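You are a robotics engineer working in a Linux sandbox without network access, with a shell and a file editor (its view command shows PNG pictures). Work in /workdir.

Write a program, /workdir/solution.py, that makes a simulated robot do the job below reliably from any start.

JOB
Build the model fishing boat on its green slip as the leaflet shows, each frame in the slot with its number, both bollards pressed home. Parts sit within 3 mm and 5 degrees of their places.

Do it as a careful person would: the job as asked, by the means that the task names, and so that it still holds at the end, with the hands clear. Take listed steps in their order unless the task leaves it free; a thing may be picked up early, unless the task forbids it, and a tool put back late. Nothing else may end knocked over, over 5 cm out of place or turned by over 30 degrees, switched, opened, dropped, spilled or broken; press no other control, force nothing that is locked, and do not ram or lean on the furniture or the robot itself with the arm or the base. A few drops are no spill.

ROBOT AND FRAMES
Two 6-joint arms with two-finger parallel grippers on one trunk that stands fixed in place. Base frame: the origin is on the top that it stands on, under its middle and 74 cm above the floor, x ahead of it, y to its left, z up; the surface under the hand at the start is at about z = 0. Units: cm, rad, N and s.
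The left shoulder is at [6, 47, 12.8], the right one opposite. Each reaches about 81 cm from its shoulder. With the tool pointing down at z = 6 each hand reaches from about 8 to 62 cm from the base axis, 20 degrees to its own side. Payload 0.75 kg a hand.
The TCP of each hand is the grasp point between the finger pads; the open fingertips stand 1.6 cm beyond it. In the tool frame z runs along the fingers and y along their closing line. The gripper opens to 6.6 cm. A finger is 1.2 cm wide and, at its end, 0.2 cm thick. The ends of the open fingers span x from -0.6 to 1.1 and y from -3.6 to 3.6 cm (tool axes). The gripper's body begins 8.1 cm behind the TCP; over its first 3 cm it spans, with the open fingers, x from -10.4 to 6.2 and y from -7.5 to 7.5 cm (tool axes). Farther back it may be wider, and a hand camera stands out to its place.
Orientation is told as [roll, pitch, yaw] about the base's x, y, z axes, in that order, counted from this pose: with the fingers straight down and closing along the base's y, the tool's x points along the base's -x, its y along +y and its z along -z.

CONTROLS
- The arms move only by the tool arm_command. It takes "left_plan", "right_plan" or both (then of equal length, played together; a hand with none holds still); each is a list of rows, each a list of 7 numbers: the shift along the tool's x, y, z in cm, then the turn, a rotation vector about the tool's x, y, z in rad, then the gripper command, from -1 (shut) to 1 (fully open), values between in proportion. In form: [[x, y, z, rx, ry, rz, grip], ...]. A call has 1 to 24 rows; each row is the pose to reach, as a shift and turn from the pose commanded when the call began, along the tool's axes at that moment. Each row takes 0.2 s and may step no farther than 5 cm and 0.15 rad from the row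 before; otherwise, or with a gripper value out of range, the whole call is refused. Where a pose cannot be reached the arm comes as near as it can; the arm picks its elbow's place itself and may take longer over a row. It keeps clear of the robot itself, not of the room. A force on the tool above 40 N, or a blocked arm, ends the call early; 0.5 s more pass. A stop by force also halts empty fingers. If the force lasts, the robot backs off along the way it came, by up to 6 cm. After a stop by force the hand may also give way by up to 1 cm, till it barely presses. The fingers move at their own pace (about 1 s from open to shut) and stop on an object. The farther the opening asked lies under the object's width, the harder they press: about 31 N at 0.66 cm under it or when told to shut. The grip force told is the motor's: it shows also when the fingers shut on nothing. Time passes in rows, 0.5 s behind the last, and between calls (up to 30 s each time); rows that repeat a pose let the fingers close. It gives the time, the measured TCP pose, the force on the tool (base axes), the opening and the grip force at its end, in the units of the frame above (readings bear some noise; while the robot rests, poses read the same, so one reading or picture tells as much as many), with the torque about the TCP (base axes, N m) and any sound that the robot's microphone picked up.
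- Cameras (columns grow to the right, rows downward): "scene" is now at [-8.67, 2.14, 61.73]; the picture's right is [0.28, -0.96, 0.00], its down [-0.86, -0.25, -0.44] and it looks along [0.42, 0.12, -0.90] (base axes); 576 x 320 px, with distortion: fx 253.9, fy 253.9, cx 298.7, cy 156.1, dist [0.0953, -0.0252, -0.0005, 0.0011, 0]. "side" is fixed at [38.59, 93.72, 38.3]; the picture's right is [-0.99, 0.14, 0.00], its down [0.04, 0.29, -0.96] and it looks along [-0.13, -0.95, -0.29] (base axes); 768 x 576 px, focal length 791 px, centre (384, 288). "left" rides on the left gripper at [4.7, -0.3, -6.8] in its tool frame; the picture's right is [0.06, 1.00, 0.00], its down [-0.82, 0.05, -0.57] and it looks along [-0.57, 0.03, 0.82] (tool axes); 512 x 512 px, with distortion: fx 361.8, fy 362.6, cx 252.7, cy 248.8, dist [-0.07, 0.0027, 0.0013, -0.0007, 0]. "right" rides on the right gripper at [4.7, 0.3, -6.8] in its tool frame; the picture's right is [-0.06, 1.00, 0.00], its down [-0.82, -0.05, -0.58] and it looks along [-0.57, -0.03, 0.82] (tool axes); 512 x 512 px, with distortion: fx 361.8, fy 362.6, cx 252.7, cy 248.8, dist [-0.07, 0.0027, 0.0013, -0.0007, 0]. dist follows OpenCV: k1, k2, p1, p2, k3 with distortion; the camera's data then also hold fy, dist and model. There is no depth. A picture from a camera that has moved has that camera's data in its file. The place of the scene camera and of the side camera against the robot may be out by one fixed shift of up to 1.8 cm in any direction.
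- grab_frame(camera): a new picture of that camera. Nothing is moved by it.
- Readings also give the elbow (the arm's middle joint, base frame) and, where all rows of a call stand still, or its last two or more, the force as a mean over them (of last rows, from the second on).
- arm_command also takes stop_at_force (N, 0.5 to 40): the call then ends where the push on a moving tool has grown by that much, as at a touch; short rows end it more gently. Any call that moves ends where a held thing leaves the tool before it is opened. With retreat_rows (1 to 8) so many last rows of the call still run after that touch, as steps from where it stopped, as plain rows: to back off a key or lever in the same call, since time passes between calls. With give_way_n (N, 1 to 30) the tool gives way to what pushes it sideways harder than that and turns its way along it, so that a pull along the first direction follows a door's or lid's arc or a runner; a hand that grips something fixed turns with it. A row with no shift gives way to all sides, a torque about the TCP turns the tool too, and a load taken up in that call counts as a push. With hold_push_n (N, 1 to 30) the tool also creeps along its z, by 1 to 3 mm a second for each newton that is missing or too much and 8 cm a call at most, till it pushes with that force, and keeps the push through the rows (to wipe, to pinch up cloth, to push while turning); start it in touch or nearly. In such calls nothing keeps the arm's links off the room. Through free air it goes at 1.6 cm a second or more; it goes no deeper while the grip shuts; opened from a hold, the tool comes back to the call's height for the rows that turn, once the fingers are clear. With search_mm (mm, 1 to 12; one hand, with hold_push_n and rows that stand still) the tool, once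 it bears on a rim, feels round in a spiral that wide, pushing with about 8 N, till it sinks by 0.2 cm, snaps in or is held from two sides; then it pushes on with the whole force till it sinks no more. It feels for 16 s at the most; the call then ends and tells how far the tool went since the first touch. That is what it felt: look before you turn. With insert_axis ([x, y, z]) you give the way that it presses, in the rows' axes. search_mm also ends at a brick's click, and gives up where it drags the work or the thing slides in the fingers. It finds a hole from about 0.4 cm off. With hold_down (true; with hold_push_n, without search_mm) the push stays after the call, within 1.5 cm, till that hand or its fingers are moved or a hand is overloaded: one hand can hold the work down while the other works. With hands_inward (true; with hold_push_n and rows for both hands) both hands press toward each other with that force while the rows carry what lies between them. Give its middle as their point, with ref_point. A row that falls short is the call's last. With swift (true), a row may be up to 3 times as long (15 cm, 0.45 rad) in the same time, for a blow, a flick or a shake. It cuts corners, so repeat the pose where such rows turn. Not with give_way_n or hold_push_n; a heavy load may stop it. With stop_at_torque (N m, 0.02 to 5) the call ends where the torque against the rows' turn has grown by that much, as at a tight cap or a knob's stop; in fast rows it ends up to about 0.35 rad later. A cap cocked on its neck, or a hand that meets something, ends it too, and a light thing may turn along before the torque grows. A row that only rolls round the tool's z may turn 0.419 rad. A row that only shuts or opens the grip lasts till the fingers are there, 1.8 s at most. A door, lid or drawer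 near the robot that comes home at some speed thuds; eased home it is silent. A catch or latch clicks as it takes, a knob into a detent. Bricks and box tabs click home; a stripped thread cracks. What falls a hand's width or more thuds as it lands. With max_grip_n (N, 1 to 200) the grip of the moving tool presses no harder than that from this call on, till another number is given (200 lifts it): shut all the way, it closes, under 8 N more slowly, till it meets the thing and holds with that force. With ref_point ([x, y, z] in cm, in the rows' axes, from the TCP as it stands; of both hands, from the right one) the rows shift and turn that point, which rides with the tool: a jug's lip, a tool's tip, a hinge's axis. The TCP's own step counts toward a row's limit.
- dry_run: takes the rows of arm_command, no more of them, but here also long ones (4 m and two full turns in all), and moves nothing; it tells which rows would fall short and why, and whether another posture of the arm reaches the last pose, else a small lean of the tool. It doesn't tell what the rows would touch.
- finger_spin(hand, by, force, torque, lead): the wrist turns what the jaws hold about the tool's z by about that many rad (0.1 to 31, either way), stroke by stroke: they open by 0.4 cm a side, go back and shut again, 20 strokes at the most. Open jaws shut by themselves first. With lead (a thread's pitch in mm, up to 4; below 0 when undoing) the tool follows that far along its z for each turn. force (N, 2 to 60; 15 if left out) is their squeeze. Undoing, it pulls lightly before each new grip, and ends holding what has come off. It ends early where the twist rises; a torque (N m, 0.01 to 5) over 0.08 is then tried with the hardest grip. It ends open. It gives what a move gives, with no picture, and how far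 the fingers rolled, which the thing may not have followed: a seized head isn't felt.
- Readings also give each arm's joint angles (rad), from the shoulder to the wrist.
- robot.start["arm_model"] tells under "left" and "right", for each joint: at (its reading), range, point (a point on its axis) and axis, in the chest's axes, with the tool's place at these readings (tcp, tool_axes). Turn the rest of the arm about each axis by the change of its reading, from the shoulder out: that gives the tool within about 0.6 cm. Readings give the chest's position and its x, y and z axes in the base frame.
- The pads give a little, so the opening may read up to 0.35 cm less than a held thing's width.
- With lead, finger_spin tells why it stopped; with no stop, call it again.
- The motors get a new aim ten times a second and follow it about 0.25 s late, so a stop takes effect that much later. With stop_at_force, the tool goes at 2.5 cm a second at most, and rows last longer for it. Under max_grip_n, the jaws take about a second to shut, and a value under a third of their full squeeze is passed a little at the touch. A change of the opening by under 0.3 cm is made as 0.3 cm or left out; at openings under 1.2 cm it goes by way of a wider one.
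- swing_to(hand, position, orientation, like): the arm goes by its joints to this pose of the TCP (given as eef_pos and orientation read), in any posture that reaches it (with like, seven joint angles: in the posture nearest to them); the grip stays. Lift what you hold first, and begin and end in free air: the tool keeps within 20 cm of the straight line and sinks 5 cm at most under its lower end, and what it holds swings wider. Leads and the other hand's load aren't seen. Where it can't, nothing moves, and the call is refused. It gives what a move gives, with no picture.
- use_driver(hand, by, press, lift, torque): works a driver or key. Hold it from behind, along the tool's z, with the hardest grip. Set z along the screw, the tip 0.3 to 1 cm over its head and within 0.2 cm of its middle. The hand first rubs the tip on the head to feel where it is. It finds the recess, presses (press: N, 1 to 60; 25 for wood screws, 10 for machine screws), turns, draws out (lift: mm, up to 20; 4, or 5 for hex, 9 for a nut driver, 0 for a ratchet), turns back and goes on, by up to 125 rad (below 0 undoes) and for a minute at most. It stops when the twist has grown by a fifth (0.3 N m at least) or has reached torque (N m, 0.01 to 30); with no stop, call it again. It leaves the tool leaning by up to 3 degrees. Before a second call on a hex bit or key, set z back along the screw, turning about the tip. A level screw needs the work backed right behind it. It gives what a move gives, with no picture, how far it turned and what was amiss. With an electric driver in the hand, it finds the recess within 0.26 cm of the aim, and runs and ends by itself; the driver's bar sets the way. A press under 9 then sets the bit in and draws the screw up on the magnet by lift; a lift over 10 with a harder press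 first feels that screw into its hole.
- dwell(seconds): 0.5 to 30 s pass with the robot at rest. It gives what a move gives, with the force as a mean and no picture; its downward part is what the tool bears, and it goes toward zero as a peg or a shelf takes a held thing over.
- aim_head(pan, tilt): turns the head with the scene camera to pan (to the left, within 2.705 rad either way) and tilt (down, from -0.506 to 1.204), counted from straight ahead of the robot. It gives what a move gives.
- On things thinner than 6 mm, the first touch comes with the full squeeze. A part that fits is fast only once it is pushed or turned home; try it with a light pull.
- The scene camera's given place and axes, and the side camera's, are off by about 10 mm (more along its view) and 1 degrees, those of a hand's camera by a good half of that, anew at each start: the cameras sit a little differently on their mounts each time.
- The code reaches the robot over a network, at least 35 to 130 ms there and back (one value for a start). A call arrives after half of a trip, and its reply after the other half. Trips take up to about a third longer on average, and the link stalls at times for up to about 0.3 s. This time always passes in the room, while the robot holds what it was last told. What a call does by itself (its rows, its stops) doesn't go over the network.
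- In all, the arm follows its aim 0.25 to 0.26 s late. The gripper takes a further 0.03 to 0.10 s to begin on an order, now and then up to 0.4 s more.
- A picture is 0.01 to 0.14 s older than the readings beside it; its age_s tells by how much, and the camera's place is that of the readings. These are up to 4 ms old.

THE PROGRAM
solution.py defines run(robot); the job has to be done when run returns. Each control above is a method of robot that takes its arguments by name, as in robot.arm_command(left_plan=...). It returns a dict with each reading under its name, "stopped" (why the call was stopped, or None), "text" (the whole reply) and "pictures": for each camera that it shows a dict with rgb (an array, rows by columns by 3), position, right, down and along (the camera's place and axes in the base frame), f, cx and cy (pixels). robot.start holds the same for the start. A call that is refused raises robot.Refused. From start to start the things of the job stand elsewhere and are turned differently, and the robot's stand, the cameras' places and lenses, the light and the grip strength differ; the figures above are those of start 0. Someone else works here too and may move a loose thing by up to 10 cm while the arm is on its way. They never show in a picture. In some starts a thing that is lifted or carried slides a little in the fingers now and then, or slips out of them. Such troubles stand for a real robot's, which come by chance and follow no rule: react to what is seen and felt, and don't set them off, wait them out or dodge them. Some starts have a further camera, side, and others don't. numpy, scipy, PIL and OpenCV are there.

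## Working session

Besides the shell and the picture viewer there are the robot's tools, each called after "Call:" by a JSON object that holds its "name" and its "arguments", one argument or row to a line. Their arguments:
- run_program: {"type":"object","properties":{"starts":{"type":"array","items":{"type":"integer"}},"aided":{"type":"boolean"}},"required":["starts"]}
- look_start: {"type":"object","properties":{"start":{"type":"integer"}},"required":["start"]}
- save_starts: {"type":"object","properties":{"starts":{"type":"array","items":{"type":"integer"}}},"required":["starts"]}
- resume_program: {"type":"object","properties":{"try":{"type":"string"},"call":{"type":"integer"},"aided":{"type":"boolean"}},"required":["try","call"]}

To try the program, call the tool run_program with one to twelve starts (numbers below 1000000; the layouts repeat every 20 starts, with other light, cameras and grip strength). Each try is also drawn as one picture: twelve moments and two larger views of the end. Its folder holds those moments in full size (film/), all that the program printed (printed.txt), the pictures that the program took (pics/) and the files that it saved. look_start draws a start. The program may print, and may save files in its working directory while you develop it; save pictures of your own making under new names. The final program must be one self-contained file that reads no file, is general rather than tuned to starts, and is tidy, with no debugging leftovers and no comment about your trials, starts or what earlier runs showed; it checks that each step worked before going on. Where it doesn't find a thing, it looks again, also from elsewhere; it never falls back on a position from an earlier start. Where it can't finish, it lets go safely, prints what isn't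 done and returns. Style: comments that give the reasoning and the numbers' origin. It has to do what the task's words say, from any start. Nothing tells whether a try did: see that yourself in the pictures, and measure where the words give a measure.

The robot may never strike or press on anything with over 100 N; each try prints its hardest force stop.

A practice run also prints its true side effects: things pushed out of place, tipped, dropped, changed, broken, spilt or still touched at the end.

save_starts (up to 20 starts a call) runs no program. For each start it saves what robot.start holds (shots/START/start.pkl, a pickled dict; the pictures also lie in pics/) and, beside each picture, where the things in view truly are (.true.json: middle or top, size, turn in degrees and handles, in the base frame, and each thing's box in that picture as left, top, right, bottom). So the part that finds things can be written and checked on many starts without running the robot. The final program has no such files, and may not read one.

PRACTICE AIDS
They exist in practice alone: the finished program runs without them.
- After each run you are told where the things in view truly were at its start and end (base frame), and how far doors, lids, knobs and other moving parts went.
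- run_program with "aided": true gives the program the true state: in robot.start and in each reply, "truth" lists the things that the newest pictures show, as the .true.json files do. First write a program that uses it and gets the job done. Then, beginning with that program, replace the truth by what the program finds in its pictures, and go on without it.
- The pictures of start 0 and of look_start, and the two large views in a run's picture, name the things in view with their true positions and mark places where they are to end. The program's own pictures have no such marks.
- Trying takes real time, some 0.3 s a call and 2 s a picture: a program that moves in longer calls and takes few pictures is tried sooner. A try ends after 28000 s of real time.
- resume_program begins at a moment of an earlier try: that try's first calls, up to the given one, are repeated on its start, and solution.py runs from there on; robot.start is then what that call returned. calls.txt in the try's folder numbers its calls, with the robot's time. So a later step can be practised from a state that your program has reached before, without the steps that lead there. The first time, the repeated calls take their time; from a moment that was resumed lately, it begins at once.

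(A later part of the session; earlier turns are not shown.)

```bash
cd /workdir && cat src/mesh.py src/kit.py
```

```text
import numpy as np
from kin import *

COLOURS = dict(table=(150, 112, 78), board=(200, 170, 125), ply=(215, 170, 105), deck=(235, 212, 160),
               redwood=(160, 72, 48), slip=(88, 122, 98), block=(220, 172, 118), walnut=(100, 62, 48),
               white=(235, 230, 222), glass=(50, 52, 54), roof=(200, 55, 48), hatch=(58, 112, 78),
               ochre=(190, 130, 30), black=(48, 46, 48), spar=(190, 135, 80), robot=(30, 27, 25), unknown=(0, 0, 0),
               **{'dot 1': (135, 65, 140), 'dot 2': (55, 105, 175), 'dot 3': (65, 140, 60), 'dot 4': (225, 190, 40),
               'dot 5': (235, 120, 30), 'dot 6': (200, 45, 30)})
PAINT = {name: i for i, name in enumerate(COLOURS)}
LOG_COLOUR = np.log(np.array(list(COLOURS.values()), float) + 12)


def ears(poly):
    left = list(range(len(poly)))
    turn = lambda a, b, c: (b[0] - a[0]) * (c[1] - a[1]) - (b[1] - a[1]) * (c[0] - a[0])
    sense = np.sign(sum(turn(poly[0], poly[i], poly[i + 1]) for i in range(1, len(poly) - 1)))
    out = []
    while len(left) > 3:
        best = None
        for k in range(len(left)):
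            tri = [left[k - 1], left[k], left[(k + 1) % len(left)]]
            a, b, c = poly[tri]
            if sense * turn(a, b, c) <= 1e-7:
                continue
            rest = poly[[i for i in left if i not in tri]].T
            inside = np.min([sense * turn(a, b, rest), sense * turn(b, c, rest), sense * turn(c, a, rest)], 0) > -1e-7
            size = np.linalg.norm(a - c)
            if not inside.any() and (best is None or size < best[0]):
                best = size, k, tri
        if best is None:
            break
        out.append(best[2])
        del left[best[1]]
    return out + [left[:3]]


class Mesh:
    def __init__(self):
        self.V, self.F, self.paint, self.sure = np.zeros((0, 3)), [], [], []

    def loft(self, loops, paint, tube=False, sure=True):
        loops = np.array(loops, float)
        m, n = loops.shape[:2]
        paints = [paint] * m if isinstance(paint, str) else paint
        F, P = [], []
        for k in range(m if tube else m - 1):
            a, b = k * n, (k + 1) % m * n
            for i in range(n):
                j = (i + 1) % n
                F += [(a + i, a + j, b + j), (a + i, b + j, b + i)]
                P += [paints[k]] * 2
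        for k in () if tube else (0, m - 1):
            flat = np.delete(loops[k], np.argmin(np.ptp(loops[k], axis=0)), axis=1)
            for t in ears(flat) if k == 0 or m > 1 else []:
                F.append(tuple(k * n + i for i in (t[::-1] if k == 0 else t)))
                P.append(paints[max(k - 1, 0)])
        V, F = loops.reshape(-1, 3), np.array(F)
        if np.linalg.det(V[F]).sum() < 0:
            F = F[:, ::-1]
        self.F += list(F + len(self.V))
        self.V = np.vstack([self.V, V])
        self.paint += [PAINT[p] for p in P]
        self.sure += [sure] * len(F)
        return self

    def prism(self, outline, axis, lo, hi, paint, **kw):
        return self.loft([np.insert(np.array(outline, float), axis, h, axis=1) for h in (lo, hi)], paint, **kw)

    def box(self, x, y, dx, dy, lo, hi, paint, **kw):
        return self.prism(rect(dx, dy) + (x, y), 2, lo, hi, paint, **kw)

    def stack(self, x, y, levels, paint, **kw):
        return self.loft([np.insert(o + (x, y), 2, z, axis=1) for o, z in levels], paint, **kw)

    def turned(self, x, y, profile, paint, **kw):
        return self.stack(x, y, [(circle(r), z) for r, z in profile], paint, **kw)

    def socket(self, x, y, outer, inner, lo, hi, paint):
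        return self.stack(x, y, [(outer, lo), (outer, hi), (inner, hi), (inner, lo)], paint, tube=True)

    def done(self):
        self.F, self.paint, self.sure = np.array(self.F), np.array(self.paint), np.array(self.sure)
        a, b, c = self.V[self.F].transpose(1, 0, 2)
        N = np.cross(b - a, c - a)
        self.N = N / np.linalg.norm(N, axis=1, keepdims=True).clip(1e-9)
        beside = {}
        for f, tri in enumerate(self.F.tolist()):
            for k in range(3):
                beside.setdefault(tuple(sorted((tri[k], tri[k - 1]))), []).append(f)
        E = np.array([list(e) + f for e, f in beside.items() if len(f) == 2 and self.sure[f[0]]], int).reshape(-1, 4)
        flat = (self.N[E[:, 2]] * self.N[E[:, 3]]).sum(1)
        repainted = self.paint[E[:, 2]] != self.paint[E[:, 3]]
        keep = (flat < 0.9999) | repainted
        self.E, self.sharp = E[keep], ((flat < 0.6) | repainted)[keep]
        self.centre = (self.V.min(0) + self.V.max(0)) / 2
        self.radius = np.linalg.norm(self.V - self.centre, axis=1).max()
        return self


SIDES = 16


def circle(r):
    a = np.arange(SIDES) * 2 * np.pi / SIDES
    return np.column_stack([np.cos(a), np.sin(a)]) * r * 1.01


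def square(half):
    c = circle(1)
    return c / np.abs(c).max(1, keepdims=True) * half


def rect(dx, dy):
    return np.array([(1, 1), (-1, 1), (-1, -1), (1, -1)]) * (dx / 2, dy / 2)


def mirrored(half):
    return list(half) + [(-a, b) for a, b in half[::-1]]
from mesh import *

# ---- The kit ----
# All sizes were measured by fitting these shapes to hand-camera pictures of the kit (to about 0.02 cm).
# Places are in the board's frame: origin on the table under the slip's middle, x toward the leaflet, y aft.
# A part's origin is the middle of its underside, with its axes as it sits in the finished boat.

BOARD_TOP, BLOCK_TOP, KEEL_HEIGHT, FRAME_HEIGHT, DECK_THICK = 0.9, 4.7, 5.8, 5.2, 0.4
TABS = ((-8.8, 2.0), (8.8, 3.0))                              # y and length
SLOT_Y = {n: -11.0 + 4.4 * (n - 1) for n in range(1, 7)}
RACK_ORDER = (1, 6, 4, 2, 5, 3)
NOTCH_X = 2.6
PAD_Y, SOCKET_Y = (-13.0, 14.0), {'tall mast': -9.2, 'short mast': 10.8}
PLINTH_Y, PEG_Y, COAMING_Y = 5.4, 0.2, -4.6
HOLDER_Y = {'tall mast': -22.5, 'short mast': -27.5, 'bollard 1': -32.5, 'bollard 2': -37.5}
MAST_LENGTH = {'tall mast': 12.5, 'short mast': 9.0}
# A frame's half width, and the power and depth of the superellipse that its side follows.
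FRAME_SHAPE = {1: (2.7, 1.33, 6.15), 2: (4.3, 1.71, 5.81), 3: (5.1, 2.46, 5.55),
               4: (5.4, 3.27, 5.38), 5: (4.9, 2.24, 5.57), 6: (4.1, 1.5, 5.93)}


def board_mesh():
    """The board with all that is fixed to it: the slip, its blocks, the racks and the holders."""
    m = Mesh().box(10.5, 0, 31.95, 83.95, 0, BOARD_TOP, 'board').box(0, 0, 8.94, 35.92, BOARD_TOP, 2.87, 'slip')
    for y, length in TABS:
        m.socket(0, y, rect(2.2, length + 1.41), rect(0.54, length + 0.05), 2.87, BLOCK_TOP, 'block')
    for side in (-1, 1):
        for y, length in TABS:
            m.box(23.3 + side * 0.64, y, 0.69, length + 1, BOARD_TOP, 2.3, 'board')
        for k in range(6):
            m.box(-2.5 + 5.2 * k + side * 0.648, 33.5, 0.69, 4.39, BOARD_TOP, 2.3, 'board')
        for y in (20.8, 24.4):
            m.box(12.5 + side * 6.5, y, 0.8, 1.6, BOARD_TOP, 1.8, 'board')
        m.box(11.5, -24.5 + side, 2.4, 0.78, BOARD_TOP, 1.5, 'board')
        m.box(20.5, -34.5 + side * 1.6, 3.2, 0.78, BOARD_TOP, 1.5, 'board')
    for name, y in HOLDER_Y.items():
        half, hole, top = (0.99, 0.445, 2.7) if name in MAST_LENGTH else (0.89, 0.34, 1.7)
        m.socket(2, y, square(half), circle(hole), BOARD_TOP, top, 'board')
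    return m


def keel_mesh():
    top = KEEL_HEIGHT
    side = [(14, 0), (14, 3.2), (17, 4.6), (17, 6.95), (16.85, 7.15), (15.95, 7.15), (15.8, 6.95), (15.8, top)]
    for y in sorted(SLOT_Y.values(), reverse=True):
        side += [(y + a, z) for a, z in mirrored([(0.41, top), (0.275, top - 0.2), (0.275, 3.2)])]
    side += [(-15.8, top), (-15.8, 6.95), (-15.95, 7.15), (-17.05, 7.15), (-17.2, 6.95), (-17.06, 6.0),
             (-16.37, 3.33), (-14.7, 0.87), (-12.2, 0)]
    for y, length in TABS:
        side += [(y - a, z) for a, z in mirrored([(length / 2, 0), (length / 2, -1.6), (length / 2 - 0.15, -1.8)])]
    m = Mesh().prism(side, 0, -0.25, 0.25, 'ply')
    for n, y in SLOT_Y.items():
        m.prism(circle(0.63) + (y, 1.8), 0, -0.26, 0.26, f'dot {n}')
    return m


def frame_mesh(n):
    width, power, depth = FRAME_SHAPE[n]
    top = FRAME_HEIGHT
    half = [(0.26, 2.6), (0.26, 0.2), (0.4, 0)]
    half += [(width * (1 - ((top - z) / depth) ** power) ** (1 / power), z)
             for z in (0, 0.3, 0.8, 1.5, 2.4, 3.3, 4.2, top)]
    if n > 1:
        half += [(NOTCH_X + a, z) for a, z in mirrored([(0.54, top), (0.43, top - 0.2), (0.43, 4.37)])]
    m = Mesh().prism(mirrored(half), 1, -0.25, 0.25, 'ply')
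    return m.prism(circle(0.64) + (0, 3.9), 1, -0.26, 0.26, f'dot {n}')


def deck_mesh():
    half = [(0.283, -15.77), (0.283, -16.8), (0.72, -16.8), (3.1, -11), (4.6, -6.6), (5.4, -2.2), (5.6, 2.2),
            (5.2, 6.6), (4.4, 11), (3.7, 14), (2.7, 16.8), (0.283, 16.8), (0.283, 15.77)]
    z = DECK_THICK
    m = Mesh().prism(mirrored(half), 2, 0, z, 'deck')
    for y in PAD_Y:
        m.socket(0, y, square(0.795), circle(0.31), z, 1.2, 'redwood')
    for y in SOCKET_Y.values():
        m.socket(0, y, circle(0.795), circle(0.4), z, 1.8, 'redwood')
    m.stack(0, PLINTH_Y, [(rect(4.12, 5.32), z), (rect(4.12, 5.32), 0.9), (rect(3.76, 4.96), 1.1)], 'redwood')
    m.turned(0, PEG_Y, [(0.485, z), (0.485, 1.5), (0.35, 1.7)], 'redwood')
    return m.socket(0, COAMING_Y, rect(3.99, 4.39), rect(3.2, 3.6), z, 1.7, 'redwood')


def wheelhouse_mesh():
    m = Mesh().socket(0, 0, rect(4.8, 6), rect(4.19, 5.39), 0, 4.2, 'white')
    for side in (-1, 1):
        for y in (-1.7, 0, 1.7):
            m.prism(rect(1.19, 1.09) + (y, 3.05), 0, side * 2.39, side * 2.41, 'glass')
        for x in (-1, 1):
            m.prism(rect(1.49, 1.09) + (x, 3.05), 1, side * 2.99, side * 3.01, 'glass')
    return m


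def lid_mesh(plate, plug, paint):
    levels = [(rect(*plug) - 0.15 * np.sign(rect(1, 1)), 0), (rect(*plug), 0.2), (rect(*plug), 0.8)]
    return Mesh().box(0, 0, *plate, 0.8, 1.2, paint).stack(0, 0, levels, 'spar')


def mast_mesh(length, tip):
    profile = [(0.27, 0), (0.39, 0.2), (0.39, 0.6 * length), (0.305, length - 1.58), (0.27, length - 0.1), (0.19, length)]
    return Mesh().turned(0, 0, profile, ['spar', 'spar', 'spar', tip, tip])


def finger_mesh(side):
    """A finger in the tool's frame with the gripper shut; each section is z, then x and y of its corners."""
    sections = [(1.6, -0.21, 0.78, 0.78, 0, 0.13), (-2.47, -1.7, 1.72, 1.59, 0.404, 1.94),
                (-3.46, -2.08, 2.2, 1.95, 0.513, 2.24), (-4.7, -2.55, 2.66, 2.71, 0.639, 2.32),
                (-5.4, -1.61, 1.83, 1.83, 0.6, 2.33), (-7.0, -1.61, 1.83, 1.83, 0.6, 2.33)]
    return Mesh().loft([[(back, side * inner, z), (front, side * inner, z), (corner, side * outer, z),
                         (back, side * outer, z)] for z, back, front, corner, inner, outer in sections], 'robot')


# The rest of an arm as boxes: the link that carries each (6 is the tool), its middle, size and pitch.
ARM_BOXES = [(6, (0.1, 0, -8.2), (4.6, 14.2, 3.0), 0), (6, (-0.4, 0, -12.8), (5.0, 4.4, 6.4), 0),
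             (6, (5.2, 0, -7.8), (1.6, 1.6, 1.6), -0.6), (6, (-7.7, 0, -11.4), (4.8, 4.8, 3.0), 0.44),
             (6, (-4.2, 0, -12.4), (3.4, 2.4, 2.4), 0), (4, (0.3, 0, 2.2), (6.6, 5.4, 8.0), 0),
             (3, (0, 0, -5.0), (4.4, 6.0, 12.0), 0), (2, (0, 0, 9.0), (5.0, 7.0, 24.0), 0),
             (1, (0, 0, 15.0), (8.0, 9.0, 32.0), 0)]


def box_mesh(size, paint, sure=False):
    return Mesh().box(0, 0, size[0], size[1], -size[2] / 2, size[2] / 2, paint, sure=sure).done()


def make_meshes():
    meshes = {'board': board_mesh(), 'keel': keel_mesh(), 'deck': deck_mesh(), 'wheelhouse': wheelhouse_mesh(),
              'hatch': lid_mesh((4.4, 4.8), (3.12, 3.52), 'hatch'), 'roof': lid_mesh((5.4, 6.6), (4.12, 5.32), 'roof'),
              'funnel': Mesh().turned(0, 0, [(0.975, 0), (0.975, 4.62), (1, 4.63), (1, 5.7), (0.9, 5.8)],
                                      ['ochre', 'black', 'black', 'black']),
              'tall mast': mast_mesh(12.5, 'white'), 'short mast': mast_mesh(9.0, 'black'),
              'finger +': finger_mesh(1), 'finger -': finger_mesh(-1),
              'table': Mesh().box(10, 0, 160, 200, -1, 0, 'table', sure=False),
              # The leaflet leans back by 30 degrees; its foot varies by 2 cm, so its edges are not used.
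              'leaflet': Mesh().prism([(28.5, 0), (44.5, 28), (48, 0)], 1, -20, 21, 'unknown', sure=False)}
    for n in SLOT_Y:
        meshes[f'frame {n}'] = frame_mesh(n)
    for n in (1, 2):
        meshes[f'stringer {n}'] = Mesh().box(0, 0, 0.8, 20.4, 0, 0.8, 'walnut')
        meshes[f'bollard {n}'] = Mesh().turned(0, 0, [(0.17, 0), (0.29, 0.2), (0.29, 0.69), (0.53, 0.69), (0.53, 1.8),
                                                      (0.66, 1.8), (0.66, 2.03), (0.51, 2.15)], 'black')
    return {name: mesh.done() for name, mesh in meshes.items()}


MESHES = make_meshes()
ARM_MESHES = [(link, box_mesh(size, 'robot'), pose(middle, rot(EY * pitch))) for link, middle, size, pitch in ARM_BOXES]


def racked():
    """Where the board's racks, rests and holders keep the parts that have one."""
    across = rot(EZ * np.pi / 2)
    places = {'keel': pose((23.3, 0, 2.7)), 'deck': pose((13.7, 0, 1.8))}
    places.update({name: pose((2, HOLDER_Y[name], BOARD_TOP)) for name in MAST_LENGTH})
    places.update({f'frame {n}': pose((-2.5 + 5.2 * k, 33.5, BOARD_TOP), across) for k, n in enumerate(RACK_ORDER)})
    places.update({f'stringer {n}': pose((12.5, y, 1.8), across) for n, y in ((1, 20.8), (2, 24.4))})
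    return places
```

```bash
cd /workdir && cat src/sight.py
```

```text
import cv2
from mesh import *


THIRD = np.full(3, 1 / 3, np.float32)


class Picture:
    def __init__(self, data):
        self.rgb = data['rgb']
        self.soft = cv2.GaussianBlur(self.rgb.astype(np.float32), (0, 0), 0.7)
        self.logs = {}
        self.f = np.array([data['f'], data.get('fy', data['f'])])
        self.c = np.array([data['cx'], data['cy']])
        self.dist = np.array(data.get('dist', np.zeros(5)), float)
        self.size = np.array(self.rgb.shape[1::-1])
        self.told = pose(data['position'], Rot.from_matrix(
            np.column_stack([data['right'], data['down'], data['along']])).as_matrix())
        self.span = np.abs(self.rays(np.array([[0, 0], self.size]))[:, :2]).max(0)

    def project(self, Q):
        depth = Q[..., 2].clip(1e-3)
        x, y = Q[..., 0] / depth, Q[..., 1] / depth
        k1, k2, p1, p2, k3 = self.dist.tolist()
        r2 = (x * x + y * y).clip(max=3)
        s = 1 + r2 * (k1 + r2 * (k2 + r2 * k3))
        return np.stack([x * s + 2 * p1 * x * y + p2 * (r2 + 2 * x * x),
                         y * s + 2 * p2 * x * y + p1 * (r2 + 2 * y * y)], -1) * self.f + self.c

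    def blurred(self, scale):
        if scale not in self.logs:
            self.logs[scale] = np.log(cv2.GaussianBlur(self.soft, (0, 0), 0.45 * scale) + 12)
        return self.logs[scale]

    def rays(self, uv):
        flat = (np.asarray(uv, float).reshape(-1, 1, 2) - self.c) / self.f
        return np.insert(cv2.undistortPoints(flat, np.eye(3), self.dist)[:, 0], 2, 1, axis=1)


class View:
    """The meshes as one camera sees them."""

    def __init__(self, picture, camera, bodies):
        self.picture, self.camera = picture, camera
        to_camera = inv(camera)
        self.names, tris, paints, ups, owners, edges, ends, owner = [], [], [], [], [], [], [], []
        self.walls = np.array([[1, 0, picture.span[0]], [-1, 0, picture.span[0]],
                               [0, 1, picture.span[1]], [0, -1, picture.span[1]]])
        self.walls /= np.linalg.norm(self.walls, axis=1, keepdims=True)
        for name, mesh, T in bodies:
            C = to_camera @ T
            if (self.walls @ apply(C, mesh.centre)).min() < -mesh.radius:
                continue
            V = apply(C, mesh.V)
            front = ((mesh.N @ C[:3, :3].T) * V[mesh.F[:, 0]]).sum(1) < 0
            a, b = front[mesh.E[:, 2]], front[mesh.E[:, 3]]
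            E = mesh.E[(a != b) | (a & b & mesh.sharp), :2]
            tris.append(V[mesh.F[front]])
            paints.append(mesh.paint[front])
            ups.append(mesh.N[front] @ T[2, :3])
            owners.append(np.full(front.sum(), len(self.names)))
            edges.append(V[E])
            ends.append(E)
            owner.append(np.full(len(E), len(self.names)))
            self.names.append(name)
        tris = np.concatenate(tris)
        keep = (tris @ self.walls.T).max(1).min(1) > 0
        self.tris, self.paint, self.up, self.tri_owner = tris[keep], *(np.concatenate(x)[keep] for x in (paints, ups, owners))
        self.edges, self.ends, self.edge_owner = map(np.concatenate, (edges, ends, owner))
        a, b, c = self.tris.transpose(1, 0, 2)
        self.sides = np.stack([np.cross(b, a), np.cross(c, b), np.cross(a, c)], 1)
        self.volume = (self.sides[:, 0] * c).sum(1)
        flat = self.tris[..., :2] / self.tris[..., 2:].clip(1e-3)
        self.lo, self.hi = flat.min(1).astype(np.float32), flat.max(1).astype(np.float32)

    def cast(self, rays, shifts=(0,), margin=0.0):
        """Depth and face of the first hit of each ray, for each of a few small shifts of the rays."""
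        x, y = rays[:, :1].astype(np.float32), rays[:, 1:2].astype(np.float32)
        lo, hi = self.lo - np.float32(margin), self.hi + np.float32(margin)
        i, f = np.nonzero((x > lo[:, 0]) & (x < hi[:, 0]) & (y > lo[:, 1]) & (y < hi[:, 1]))
        out = []
        for shift in shifts:
            w = np.einsum('nij,nj->ni', self.sides[f], (rays + shift)[i])
            hit = w.min(1) >= 0
            z = self.volume[f[hit]] / w[hit].sum(1).clip(1e-12)
            order = np.argsort(-z)
            depth, face = np.full(len(rays), 1e3), np.full(len(rays), -1)
            depth[i[hit][order]], face[i[hit][order]] = z[order], f[hit][order]
            out.append((depth, face))
        return out

    def shade(self, face):
        return LOG_COLOUR[self.paint[face]] + np.log(0.5 + 0.5 * self.up[face].clip(-0.4, 1))[:, None]

    def sample_of(self, owners, gap):
        """At most some 300 samples of these bodies."""
        S = self.sample(4, gap, owners)
        return pick(S, slice(None, None, len(S['P']) // 300 + 1))

    def sample(self, spacing, gap=2.0, owners=None):
        """Points on the visible edges, with what the model expects on either side."""
        pic = self.picture
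        A, B = self.edges[:, 0], self.edges[:, 1]
        da, db = A @ self.walls.T - 0.02, B @ self.walls.T - 0.02
        cut = da / np.where(da == db, 1, da - db)
        t0, t1 = np.where(da < 0, cut, 0).max(1), np.where(db < 0, cut, 1).min(1)
        wanted = True if owners is None else np.isin(self.edge_owner, owners)
        e = np.flatnonzero(wanted & (t1 > t0) & ~((da < 0) & (db < 0)).any(1))
        A, B, t0, t1 = A[e], B[e], t0[e], t1[e]
        P0, P1 = A + (B - A) * t0[:, None], A + (B - A) * t1[:, None]
        length = np.linalg.norm(P0[:, :2] / P0[:, 2:] - P1[:, :2] / P1[:, 2:], axis=1) * pic.f[0]
        count = np.diff(np.round(np.r_[0, np.cumsum(length / spacing)])).astype(int)
        k = np.repeat(np.arange(len(e)), count)
        s = (np.arange(len(k)) - (np.cumsum(count) - count)[k] + 0.5) / count[k]
        s = s * P0[k, 2] / (s * P0[k, 2] + (1 - s) * P1[k, 2])
        t = t0[k] + (t1 - t0)[k] * s
        along = (B - A)[k]
        Q = A[k] + along * t[:, None]
        uv = pic.project(Q)
        ok = (uv > 4).all(1) & (uv < pic.size - 5).all(1) & (Q[:, 2] > 1.5)
        k, t, along, Q, uv = k[ok], t[ok], along[ok], Q[ok], uv[ok]
        motion = np.stack([pic.project(Q + 1e-3 * axis) - uv for axis in np.eye(3)], 2) * 1e3
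        normal = np.einsum('nij,nj->ni', motion, along)[:, ::-1] * (1, -1)
        normal /= np.linalg.norm(normal, axis=1, keepdims=True).clip(1e-9)
        step = np.insert(normal * gap / pic.f, 2, 0, axis=1)
        (depth, _), (z0, f0), (z1, f1) = self.cast(Q / Q[:, 2:], (0, -step, step), 1.25 * gap / pic.f[0])
        owner = self.edge_owner[e[k]]
        hidden = (depth < Q[:, 2] - 0.04)
        for z, f in ((z0, f0), (z1, f1)):
            hidden |= (z < Q[:, 2] - 0.6) & (self.tri_owner[f] != owner)
        unknown = (f0 < 0) | (f1 < 0) | (self.paint[f0] == PAINT['unknown']) | (self.paint[f1] == PAINT['unknown'])
        expect = np.where(unknown[:, None], 0, self.shade(f1) - self.shade(f0))
        blank = ~unknown & (np.abs(expect).max(1) < 0.03) & (np.abs(z1 - z0) < 0.4) & (np.abs(self.up[f0]) > 0.9)
        blank |= (self.paint[f0] == PAINT['robot']) & (self.paint[f1] == PAINT['robot']) & (f0 >= 0) & (f1 >= 0)
        ok = ~hidden & ~blank
        pull = np.einsum('nij,ni->nj', motion, normal) @ self.camera[:3, :3].T
        P = apply(self.camera, Q)
        return dict(uv=uv[ok], normal=normal[ok], expect=expect[ok], owner=owner[ok], P=P[ok], unknown=unknown[ok],
                    twist=np.hstack([pull, np.cross(P, pull)])[ok], ends=self.ends[e[k]][ok], t=t[ok])


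def likeness(step, expect, unknown):
    """How well a step in log colour across an edge agrees with the step that the model expects."""
    light, want_light = step @ THIRD, expect @ THIRD
    tint, want_tint = step - light[..., None], expect - want_light[..., None]
    tinted = np.linalg.norm(want_tint, axis=-1)
    by_tint = np.einsum('...c,...c', tint, 2.0 * want_tint / tinted.clip(0.2)[..., None])
    by_tint = np.where(unknown, np.sqrt(np.einsum('...c,...c', tint, tint)), by_tint)
    trust = ((np.abs(want_light) - 0.1) / 0.4).clip(0, 1)
    by_light = np.maximum(light * (np.sign(want_light) * (0.7 + 0.3 * trust)), np.abs(light) * (0.7 * (1 - trust)))
    return (by_tint + by_light * (1 - 0.6 * (tinted / 0.4).clip(0, 1))).clip(0)


def agreement(picture, camera, S, twists, scale):
    """Share of the sampled edges that the picture shows, for each of many motions of the samples."""
    centre = S['P'].mean(0)
    turn = Rot.from_rotvec(twists[:, 3:]).as_matrix()
    shift = centre + twists[:, :3] + np.cross(twists[:, 3:], centre) - camera[:3, 3]
    Q = (S['P'] - centre) @ (turn.transpose(0, 2, 1) @ camera[:3, :3]) + (shift @ camera[:3, :3])[:, None]
    uv = picture.project(Q.astype(np.float32)).astype(np.float32)
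    across = (S['normal'] * scale).astype(np.float32)
    a, b = (cv2.remap(picture.blurred(scale), uv + k * across, None, cv2.INTER_LINEAR, borderMode=cv2.BORDER_REPLICATE)
            for k in (-1, 1))
    expect = S['expect'].astype(np.float32)
    s = likeness(b - a, expect, S['unknown'])
    full = 0.1 + 0.3 * np.linalg.norm(expect, axis=1)
    return (s / (s + full)) @ full / full.sum()


def search(picture, camera, samples, spread, rng, count=600):
    """The motion spread @ u (u about standard normal) that lays the samples best on the picture's edges.

    samples(scale) gives the edge samples for a blur of that many pixels; the blur shrinks with the swarm."""
    S = samples(2)
    pixels = np.linalg.svd(S['twist'] @ spread / np.sqrt(len(S['P'])), full_matrices=False)
    size, ways = pixels[1], pixels[2]
    swarm = rng.standard_normal((2 * count, len(size))) * 1.3
    swarm[0] = 0
    for scale in (8, 6, 4, 3, 2, 1.5):
        if scale > max(size[0], 2):
            continue
        S = samples(scale)
        score = agreement(picture, camera, S, swarm @ ways @ spread.T, scale) - 0.002 * (swarm ** 2).sum(1)
        best = swarm[np.argsort(-score)[:count // 20]]
        swarm = np.repeat(best, 20, axis=0)
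        jitter = rng.standard_normal(swarm.shape) * np.minimum(0.4 * scale / size.clip(1e-6), 0.5)
        jitter[::20] = 0
        swarm += jitter
    return best[0] @ ways, score.max()


def pick(S, keep):
    return {key: value[keep] for key, value in S.items()}


def edge_profiles(picture, S, reach):
    """How much the picture looks like each sample's edge at each offset along its normal."""
    d = np.arange(-reach - 2, reach + 3, dtype=np.float32)
    n = S['normal'].astype(np.float32)
    line = S['uv'].astype(np.float32)[:, None] + n[:, None] * d[:, None]
    side = (n[:, ::-1] * np.float32((1.5, -1.5)))[:, None]
    I = sum(cv2.remap(picture.soft, line + k * side, None, cv2.INTER_LINEAR, borderMode=cv2.BORDER_REPLICATE)
            for k in (-1, 0, 1)) / 3
    level = (I[:, 4:] + I[:, :-4]) / 2 + 12
    G = (I[:, 3:-1] - I[:, 1:-3]) / level
    strength = likeness(G, S['expect'][:, None], S['unknown'][:, None])
    raw = strength * level.mean(2)
    mid, before, after = raw[:, 1:-1], raw[:, :-2], raw[:, 2:]
    peak = (mid > before) & (mid >= after)
    where = d[3:-3] + 0.5 * (before - after) / np.minimum(before + after - 2 * mid, -1e-6) * peak
    s = strength[:, 1:-1]
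    return where, np.where(peak, s * s / (s * s + 0.08 ** 2), 0)


def match(where, score, offset, width):
    """The likeliest edge near each predicted offset, and its weight."""
    fit = score * np.exp(-0.5 * ((where - offset[:, None]) / np.reshape(width, (-1, 1))) ** 2)
    k = fit.argmax(1)
    rows = np.arange(len(k))
    best = fit[rows, k]
    return where[rows, k], best * best / (fit.sum(1) + 1e-6)
```

```bash
cd /workdir && cat src/belief.py t4.py dv.py src/dev.py
```

```text
from sight import *
from kit import *

# ---- What the robot believes ----


def about(T, centre):
    """Maps a shift and turn about a point, in the board's axes, to the same motion in T's axes."""
    return adjoint(inv(T) @ pose(centre))


class Belief:
    """One Kalman filter over the robot's place, the errors of its arms and cameras, and the pose of every part.

    The tools truly lie several degrees from where they are read. Fixed joint offsets, sag under gravity and the
    camera's seat explain that to about 0.5 mm; the rest is play, which is forgotten as a joint moves."""

    PLAY = np.array([0.0015, 0.0015, 0.0015, 0.002, 0.002, 0.002])

    def __init__(self, stand, start):
        self.value, self.at, self.cov = {}, {}, np.zeros((0, 0))
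        self.q, self.width, self.told_mount, self.holder = {}, {}, {}, {}
        self.rng = np.random.default_rng(0)
        self.add('stand', stand, [1.5, 1.5, 0.1, 0.002, 0.002, 0.03])
        for hand in HANDS:
            self.q[hand] = ik(hand, read_pose(start, hand))
            self.width[hand] = start[hand + '_width']
            self.told_mount[hand] = inv(read_pose(start, hand)) @ Picture(start['pictures'][hand]).told
            self.add(hand + ' mount', self.told_mount[hand], [0.25, 0.25, 0.6, 0.008, 0.008, 0.008])
            self.add(hand + ' offset', np.zeros(6), [0.015, 0.015, 0.02, 0.025, 0.03, 0.03])
            self.add(hand + ' sag', np.zeros(6), [1e-4, 0.01, 0.01, 0.01, 0.01, 1e-4])
            self.add(hand + ' play', np.zeros(6), self.PLAY)
            self.add(hand + ' jaws', np.zeros(2), [0.015, 0.015])

    def add(self, name, value, sigma):
        """Enters a quantity anew, unrelated to all others."""
        if name not in self.at:
            n = len(self.cov)
            self.at[name] = slice(n, n + len(sigma))
            self.cov = np.pad(self.cov, (0, len(sigma)))
        k = self.at[name]
        self.value[name] = value
        self.cov[k], self.cov[:, k] = 0, 0
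        self.cov[k, k] = np.diag(np.square(sigma))

    def place(self, name, T, shift, turn):
        """Enters a part that lies loose at about T, to within a shift and a turn in the board's axes."""
        self.holder[name] = None
        self.add(name, T, np.full(6, 1e-4))
        self.loosen(name, shift, turn)

    def forget(self, name):
        self.holder.pop(name, None)

    def loosen(self, name, shift, turn, frame=None):
        """A part may have shifted and turned by this much, in the given frame or else about its own middle."""
        T = self.pose(name)
        A = about(T, apply(T, MESHES[name].centre)) if frame is None else adjoint(inv(T) @ frame)
        L = A * np.r_[np.broadcast_to(shift, 3), np.broadcast_to(turn, 3)]
        self.cov[self.at[name], self.at[name]] += L @ L.T

    def fade(self, name, keep, sigma):
        k = self.at[name]
        keep = np.broadcast_to(keep, self.value[name].shape)
        self.value[name] = self.value[name] * keep
        self.cov[k] *= keep[:, None]
        self.cov[:, k] *= keep
        self.cov[k, k] += np.diag((1 - keep ** 2) * np.square(sigma))

    def read(self, hand, T, width=None):
        q = ik(hand, T)
        self.fade(hand + ' play', np.exp(-np.abs(q - self.q[hand]) / 0.03), self.PLAY)
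        self.q[hand] = q
        if width is not None:
            self.fade(hand + ' jaws', np.exp(-abs(width - self.width[hand]) / 0.1), 0.015)
            self.width[hand] = width

    def hand_over(self, name, hand):
        """From now on the part rides with this hand, or with the board if hand is None."""
        T, before = self.pose(name), self.twist(name)
        self.holder[name] = hand
        self.value[name] = inv(self.tool(hand)) @ T if hand else T
        F = np.eye(len(self.cov))
        F[self.at[name]] = adjoint(inv(T)) @ (before - self.tool_twist(hand) if hand else before)
        self.cov = F @ self.cov @ F.T

    def held(self, hand):
        return next((name for name, holder in self.holder.items() if holder == hand), None)

    # Poses in the board's frame

    @staticmethod
    def load(hand, q):
        """Gravity's torque on each joint, as a share of its greatest, for equal masses at elbow, wrist and hand."""
        frames, J = links(hand, q), joint_twists(hand, q)
        masses = ((2, frames[2][:3, 3]), (3, frames[3][:3, 3]), (6, apply(frames[6], (0, 0, -11))))
        torque = sum(-(J[2] + J[3] * p[1] - J[4] * p[0]) * (np.arange(6) < n) for n, p in masses)
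        return torque / (1, 150, 70, 9, 9, 1)

    def error(self, hand, q):
        return self.value[hand + ' offset'] + self.value[hand + ' sag'] * self.load(hand, q) + self.value[hand + ' play']

    def angles(self, hand):
        return self.q[hand] + self.error(hand, self.q[hand])

    def tool(self, hand):
        return self.value['stand'] @ fk(hand, self.angles(hand))

    def camera(self, hand):
        return self.tool(hand) @ self.value[hand + ' mount']

    def pose(self, name):
        hand = self.holder[name]
        return self.tool(hand) @ self.value[name] if hand else self.value[name]

    def solve(self, hand, T):
        """The true joint angles that put the tool at T."""
        return ik(hand, inv(self.value['stand']) @ T)

    # How each pose moves with the filter's state, as a motion about the board's origin

    def tool_twist(self, hand):
        A = np.zeros((6, len(self.cov)))
        A[:, self.at['stand']] = adjoint(self.value['stand'])
        J = adjoint(self.value['stand']) @ joint_twists(hand, self.angles(hand))
        A[:, self.at[hand + ' offset']] = A[:, self.at[hand + ' play']] = J
        A[:, self.at[hand + ' sag']] = J * self.load(hand, self.q[hand])
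        return A

    def twist(self, name):
        hand = self.holder.get(name) or next((h for h in HANDS if name.startswith(h)), None)
        A = self.tool_twist(hand) if hand else np.zeros((6, len(self.cov)))
        if name in self.holder:
            A[:, self.at[name]] = adjoint(self.pose(name))
        elif name.endswith('camera'):
            A[:, self.at[hand + ' mount']] = adjoint(self.camera(hand))
        elif 'finger' in name:
            A[:3, self.at[hand + ' jaws'].start + name.endswith('-')] = self.tool(hand)[:3, 1]
        return A

    def doubt(self, name, against='board', point=None):
        """Standard deviations of a part's place and turn against another body, in the board's axes."""
        point = apply(self.pose(name), MESHES[name].centre) if point is None else point
        A = adjoint(pose(-np.asarray(point))) @ (self.twist(name) - self.twist(against))
        return np.sqrt(np.einsum('ij,jk,ik->i', A, self.cov, A).clip(0))

    def bodies(self, eye):
        out = [(name, MESHES[name], np.eye(4)) for name in ('table', 'leaflet', 'board')]
        out += [(name, MESHES[name], self.pose(name)) for name in self.holder]
        for hand in HANDS:
            frames = self.value['stand'] @ np.array(links(hand, self.angles(hand)))
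            for k, side in enumerate('+-'):
                y = (0.5 - k) * self.width[hand] + self.value[hand + ' jaws'][k]
                out.append((f'{hand} finger {side}', MESHES['finger ' + side], frames[6] @ pose((0, y, 0))))
            if hand != eye:
                out += [('arm', mesh, frames[link] @ T) for link, mesh, T in ARM_MESHES]
        return out

    def shift(self, base, step):
        for name, k in self.at.items():
            self.value[name] = base[name] @ nudge(step[k]) if base[name].ndim == 2 else base[name] + step[k]

    def tell(self, A, residual, sigma):
        """An ordinary measurement: A times the state's error was found to be residual, give or take sigma."""
        gain = self.cov @ A.T @ np.linalg.inv(A @ self.cov @ A.T + np.diag(np.square(sigma)))
        self.shift(dict(self.value), gain @ residual)
        self.cov = self.cov - gain @ A @ self.cov

    # Pictures

    def view(self, picture, hand):
        view = View(picture, self.camera(hand), self.bodies(hand))
        eye = self.twist(hand + ' camera')
        view.twists = np.array([self.twist(name) - eye for name in view.names])
        return view

    def acquire(self, picture, hand):
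        """Wide search: a step of the state that brings every doubtful body to within a pixel or two of its picture.

        First the hand's own fingers, which fix the camera's seat, then the board with all that is sure on it,
        which fixes the arm, then the other hand and each doubtful part by itself."""
        base, cov, step = dict(self.value), self.cov, np.zeros(len(self.cov))
        view = self.view(picture, hand)
        S = view.sample(8)
        parts = [name for name in view.names if name in self.holder]
        sure = [name for name in parts if not self.holder[name]
                and (self.doubt(name) * np.repeat((1, MESHES[name].radius), 3)).max() < 0.25]
        groups = [[f'{hand} finger +', f'{hand} finger -'], ['board'] + sure]
        groups += [[name] for name in parts if name not in sure]
        groups += [[f'{other(hand)} finger +', f'{other(hand)} finger -']]
        for group in groups:
            owners = [view.names.index(name) for name in group if name in view.names]
            mine = pick(S, np.isin(S['owner'], owners))
            if len(mine['P']) < 8:
                continue
            A = view.twists[owners[0]]
            size, ways = np.linalg.eigh(A @ cov @ A.T)
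            spread = ways * np.sqrt(size.clip(1e-12))
            J = mine['twist'] @ spread / np.sqrt(len(mine['P']))
            if np.linalg.norm(J) < 1.8:
                continue
            u, _ = search(picture, view.camera, lambda scale: view.sample_of(owners, scale), spread, self.rng)
            J = np.linalg.qr(J, mode='r')
            H, found = J @ np.linalg.solve(spread, A), J @ u
            gain = cov @ H.T @ np.linalg.inv(H @ cov @ H.T + 0.4 ** 2 * np.eye(len(H)))
            step, cov = step + gain @ found, cov - gain @ H @ cov
            self.shift(base, step)
            view = self.view(picture, hand)
            S = view.sample(8)
        self.value = base
        return step

    def see(self, picture, hand):
        """Takes a picture in. What it does not bear out is loosened and fitted again, and the better fit is kept."""
        self.read(hand, picture.told @ inv(self.told_mount[hand]))
        for name in self.holder:
            self.loosen(name, 0.003, 0.0007)
        prior = dict(self.value), self.cov.copy()
        support = self.fit(picture, hand)
        for scale in (1, 2.5):
            poor = [name for name, (share, count) in support.items() if share < 0.6 and count >= 15]
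            if not poor:
                break
            best = self.value, self.cov, self.seen
            self.value, self.cov = dict(prior[0]), prior[1].copy()
            for name in poor:
                arm = next((h for h in HANDS if name.startswith(h)), hand)
                if name in self.holder:
                    self.loosen(name, *scale * np.array((0.2, 0.06) if self.holder[name] else (0.1, 0.025)))
                elif name == 'board' or arm != hand:
                    k = self.at[arm + ' play']
                    self.cov[k, k] += np.diag((2 * scale * self.PLAY) ** 2)
            again = self.fit(picture, hand)
            gain = sum((again[name][0] - share) * count for name, (share, count) in support.items() if name in again)
            if gain > 0.1 * min(support[name][1] for name in poor) + 4:
                support = again
            else:
                self.value, self.cov, self.seen = best
        return support

    def fit(self, picture, hand):
        """Fits everything in view to the picture's edges.

        Returns, for each body in view, the share of its clear edges that the picture bears out, and their number."""
        step = self.acquire(picture, hand)
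        base = dict(self.value)
        size, ways = np.linalg.eigh(self.cov)
        L = ways * np.sqrt(size.clip(1e-14))
        u = np.linalg.solve(L, step)
        for widths, least in (((3, 2.2, 1.6), 0), ((1.6, 1.2, 1, 1), 0.3)):
            self.shift(base, L @ u)
            view, origin = self.view(picture, hand), u
            S = view.sample(4)
            where, score = edge_profiles(picture, S, int(2.5 * widths[0] + 2))
            A, owner = view.twists @ L, S['owner']
            clear = (np.abs(S['expect']).max(1) > 0.25) | S['unknown']
            for width in widths:
                offset = (S['twist'] * (A @ (u - origin))[owner]).sum(1)
                found, weight = match(where, score, offset, width)
                weight = weight / (1 + ((found - offset) / width) ** 2)
                H, g, support = np.eye(len(u)), np.zeros(len(u)), {}
                for k, name in enumerate(view.names):
                    mine = owner == k
                    if (mine & clear).sum() < 4:
                        continue
                    support[name] = ((weight[mine & clear] > 0.25).mean(), (mine & clear).sum())
                    if support[name][0] < least:
                        continue
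                    J = S['twist'][mine]
                    JW = J.T * weight[mine] / (1.3 * width) ** 2
                    # Errors of shape and shading are shared by a body's edges, so no number of them says more
                    # than about 0.1 mm and 0.1 degrees.
                    floor = adjoint(pose(S['P'][mine].mean(0))) * np.repeat((0.008, 0.0015), 3)
                    damp = np.linalg.inv(np.eye(6) + JW @ J @ floor @ floor.T)
                    H += A[k].T @ damp @ JW @ J @ A[k]
                    g += A[k].T @ damp @ JW @ (found[mine] + J @ A[k] @ origin)
                u = np.linalg.solve(H, g)
        self.shift(base, L @ u)
        self.cov = L @ np.linalg.solve(H, L.T)
        self.seen = S, found - offset, weight
        return support
import os; os.environ['OMP_NUM_THREADS']='1'; os.environ['OPENBLAS_NUM_THREADS']='1'
from dv import *
from belief import *
log=pickle.load(open('runs/003_start5/log.pkl','rb')); st=pickle.load(open('shots/5/start.pkl','rb')); P=pickle.load(open('v/dfit.pkl','rb'))
b=Belief(pose([-22.2,0.7,0],rot(EZ*.02)),st)
for n,T in racked().items(): b.place(n,T,[.1,.1,.01],.015)
for n in ('wheelhouse','roof','hatch','funnel'): b.place(n,P[n]@nudge(np.array([.3,-.3,0,0,0,.1])),[.5,.5,.1],[.03,.03,.1])
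ims=[]
for k,l in enumerate(log[:62]):
    pic=Picture(l['pic']); h=l['hand']; b.read(h,pic.told@inv(b.told_mount[h]),l['w']); C0=b.camera(h); t=time.time(); sup=b.see(pic,h); t=time.time()-t
    if k==33: print()
    A=pose([0,0,10]); d=difference(C0@A,b.camera(h)@A); e=difference(P[f'c{k}']@A,b.camera(h)@A)
    print(k,'%.2f'%t,'pred',(d[:3]*10).round(1),'%.2f'%np.degrees(np.linalg.norm(d[3:])),'err',(e[:3]*10).round(1),'%.2f'%np.degrees(np.linalg.norm(e[3:])),' '.join('%s:%.2f/%d'%(n,s,c) for n,(s,c) in sup.items() if s<.55 and c>15))
    if k>50 and k<57: print('   ',b.value[h+' play'].round(4),b.load(h,b.q[h]),b.q[h])
    if k in (19,32,33,44,54,61): ims.append(overlay(pic,*b.seen))
for n in b.at:
    if n not in b.holder: print(n,b.value[n] if b.value[n].ndim==1 else np.r_[b.value[n][:3,3],rotvec(b.value[n])],np.sqrt(np.diag(b.cov))[b.at[n]])
mont(ims,3,"v/a.png",.62)
import sys,pickle,cv2,time,json,os
sys.path.insert(0,'/workdir/src'); sys.path.insert(0,'/workdir')
import numpy as np
from mont import mont
np.set_printoptions(precision=3,suppress=True,linewidth=170)
def overlay(pic,S,m=None,w=None,sc=2):
    im=cv2.resize(np.ascontiguousarray(pic.rgb[...,::-1]),None,fx=sc,fy=sc,interpolation=cv2.INTER_CUBIC)
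    for i,u in enumerate(S['uv']):
        p=(u+.5)*sc-.5; t=S['normal'][i][::-1]*(1,-1)*sc*.7
        c=(255,255,0) if w is None else ((0,255,0) if w[i]>.25 else (0,0,255))
        cv2.line(im,tuple(((p-t)*16).astype(int)),tuple(((p+t)*16).astype(int)),c,1,cv2.LINE_AA,4)
    return np.ascontiguousarray(im[::-1,::-1])
import sys, pickle, time
sys.path.insert(0,'/workdir/src')
from kin import *
np.set_printoptions(precision=3,suppress=True,linewidth=160)
class DArm:
    def __init__(s,robot,hand,log):
        s.r=robot; s.h=hand; s.last=robot.start; s.T=read_pose(robot.start,hand); s.g=1.0; s.log=log
        p=robot.start['pictures'].get(hand) if robot.start.get('pictures') else None
        if p is None: p=robot.grab_frame(camera=hand)['pictures'][hand]
        s.X=inv(s.T)@pose(p['position'],np.column_stack([p['right'],p['down'],p['along']]))
    def meas(s): return read_pose(s.last,s.h)
    def rows(s,Ts,**kw):
        for i in range(0,len(Ts),24):
            ch=Ts[i:i+24]; I=inv(s.T)
            rows=[[float(x) for x in list((I@T)[:3,3])+list(rotvec(I@T))+[s.g]] for T in ch]
            s.last=s.r.arm_command(**{s.h+'_plan':rows},**kw); s.T=ch[-1]
            if s.last['stopped']:
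                print('STOPPED',s.last['stopped']); s.T=s.meas(); return False
        if np.linalg.norm(s.T[:3,3]-s.meas()[:3,3])>2.5: print('SHORT',s.last['text']); s.T=s.meas(); return False
        return True
    def line(s,T,step=2.5,rstep=0.12,hold=0,**kw):
        D=inv(s.T)@T; w=rotvec(D); n=max(1,int(np.ceil(max(np.linalg.norm(D[:3,3])/step,np.linalg.norm(w)/rstep))))
        return s.rows([s.T@pose(D[:3,3]*k/n,rot(w*k/n)) for k in range(1,n+1)]+[T]*hold,**kw)
    def jpath(s,T0,T1):
        a=ik(s.h,T0,60.59); b=ik(s.h,T1); n=1
        while True:
            Ts=[fk(s.h,a+(b-a)*k/n) for k in range(n+1)]
            if all(np.linalg.norm(u[:3,3]-v[:3,3])<4 and np.linalg.norm(rotvec(inv(u)@v))<0.13 for u,v in zip(Ts,Ts[1:])): return Ts[1:]
            n+=1
    def up(s,T,z):
        q=ik(s.h,T,60.59); U=T.copy(); U[2,3]=max(z,T[2,3])
        d=unit(np.r_[(SH[s.h]-T[:3,3])[:2],0])
        while ik(s.h,U) is None:
            U[:3,3]+=d*0.5
            if np.linalg.norm(U[:3,3]-T[:3,3])>40: return T
        return U
    def go(s,T,z=17):
        a=s.up(s.T,z); b=s.up(T,z)
        return s.rows(s.jpath(s.T,a)+s.jpath(a,b)+s.jpath(b,T)+[T]*2)
    def snap(s,tag=''):
        r=s.r.grab_frame(camera=s.h); s.log.append(dict(tag=tag,hand=s.h,pic=dict(r['pictures'][s.h]),q=joints(s.last,s.h),T=s.meas(),cmd=s.T.copy(),w=s.last[s.h+'_width'],truth=r.get('truth')))
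    def view(s,P,d,az,el,tag='',flip=False):
        """camera at distance d from P looking along azimuth az, el below level (degrees)"""
        az,el=np.radians([az,el]); v=np.array([np.cos(az)*np.cos(el),np.sin(az)*np.cos(el),-np.sin(el)])
        right=np.array([-np.sin(az),np.cos(az),0])*(-1 if flip else 1)
        C=pose(np.array(P)-v*d,np.column_stack([right,np.cross(v,right),v])); T=C@inv(s.X)
        if ik(s.h,T) is None: print('unreachable',s.h,tag,P,d,np.degrees([az,el])); return False
        if s.go(T): s.snap(tag)
        return True
```

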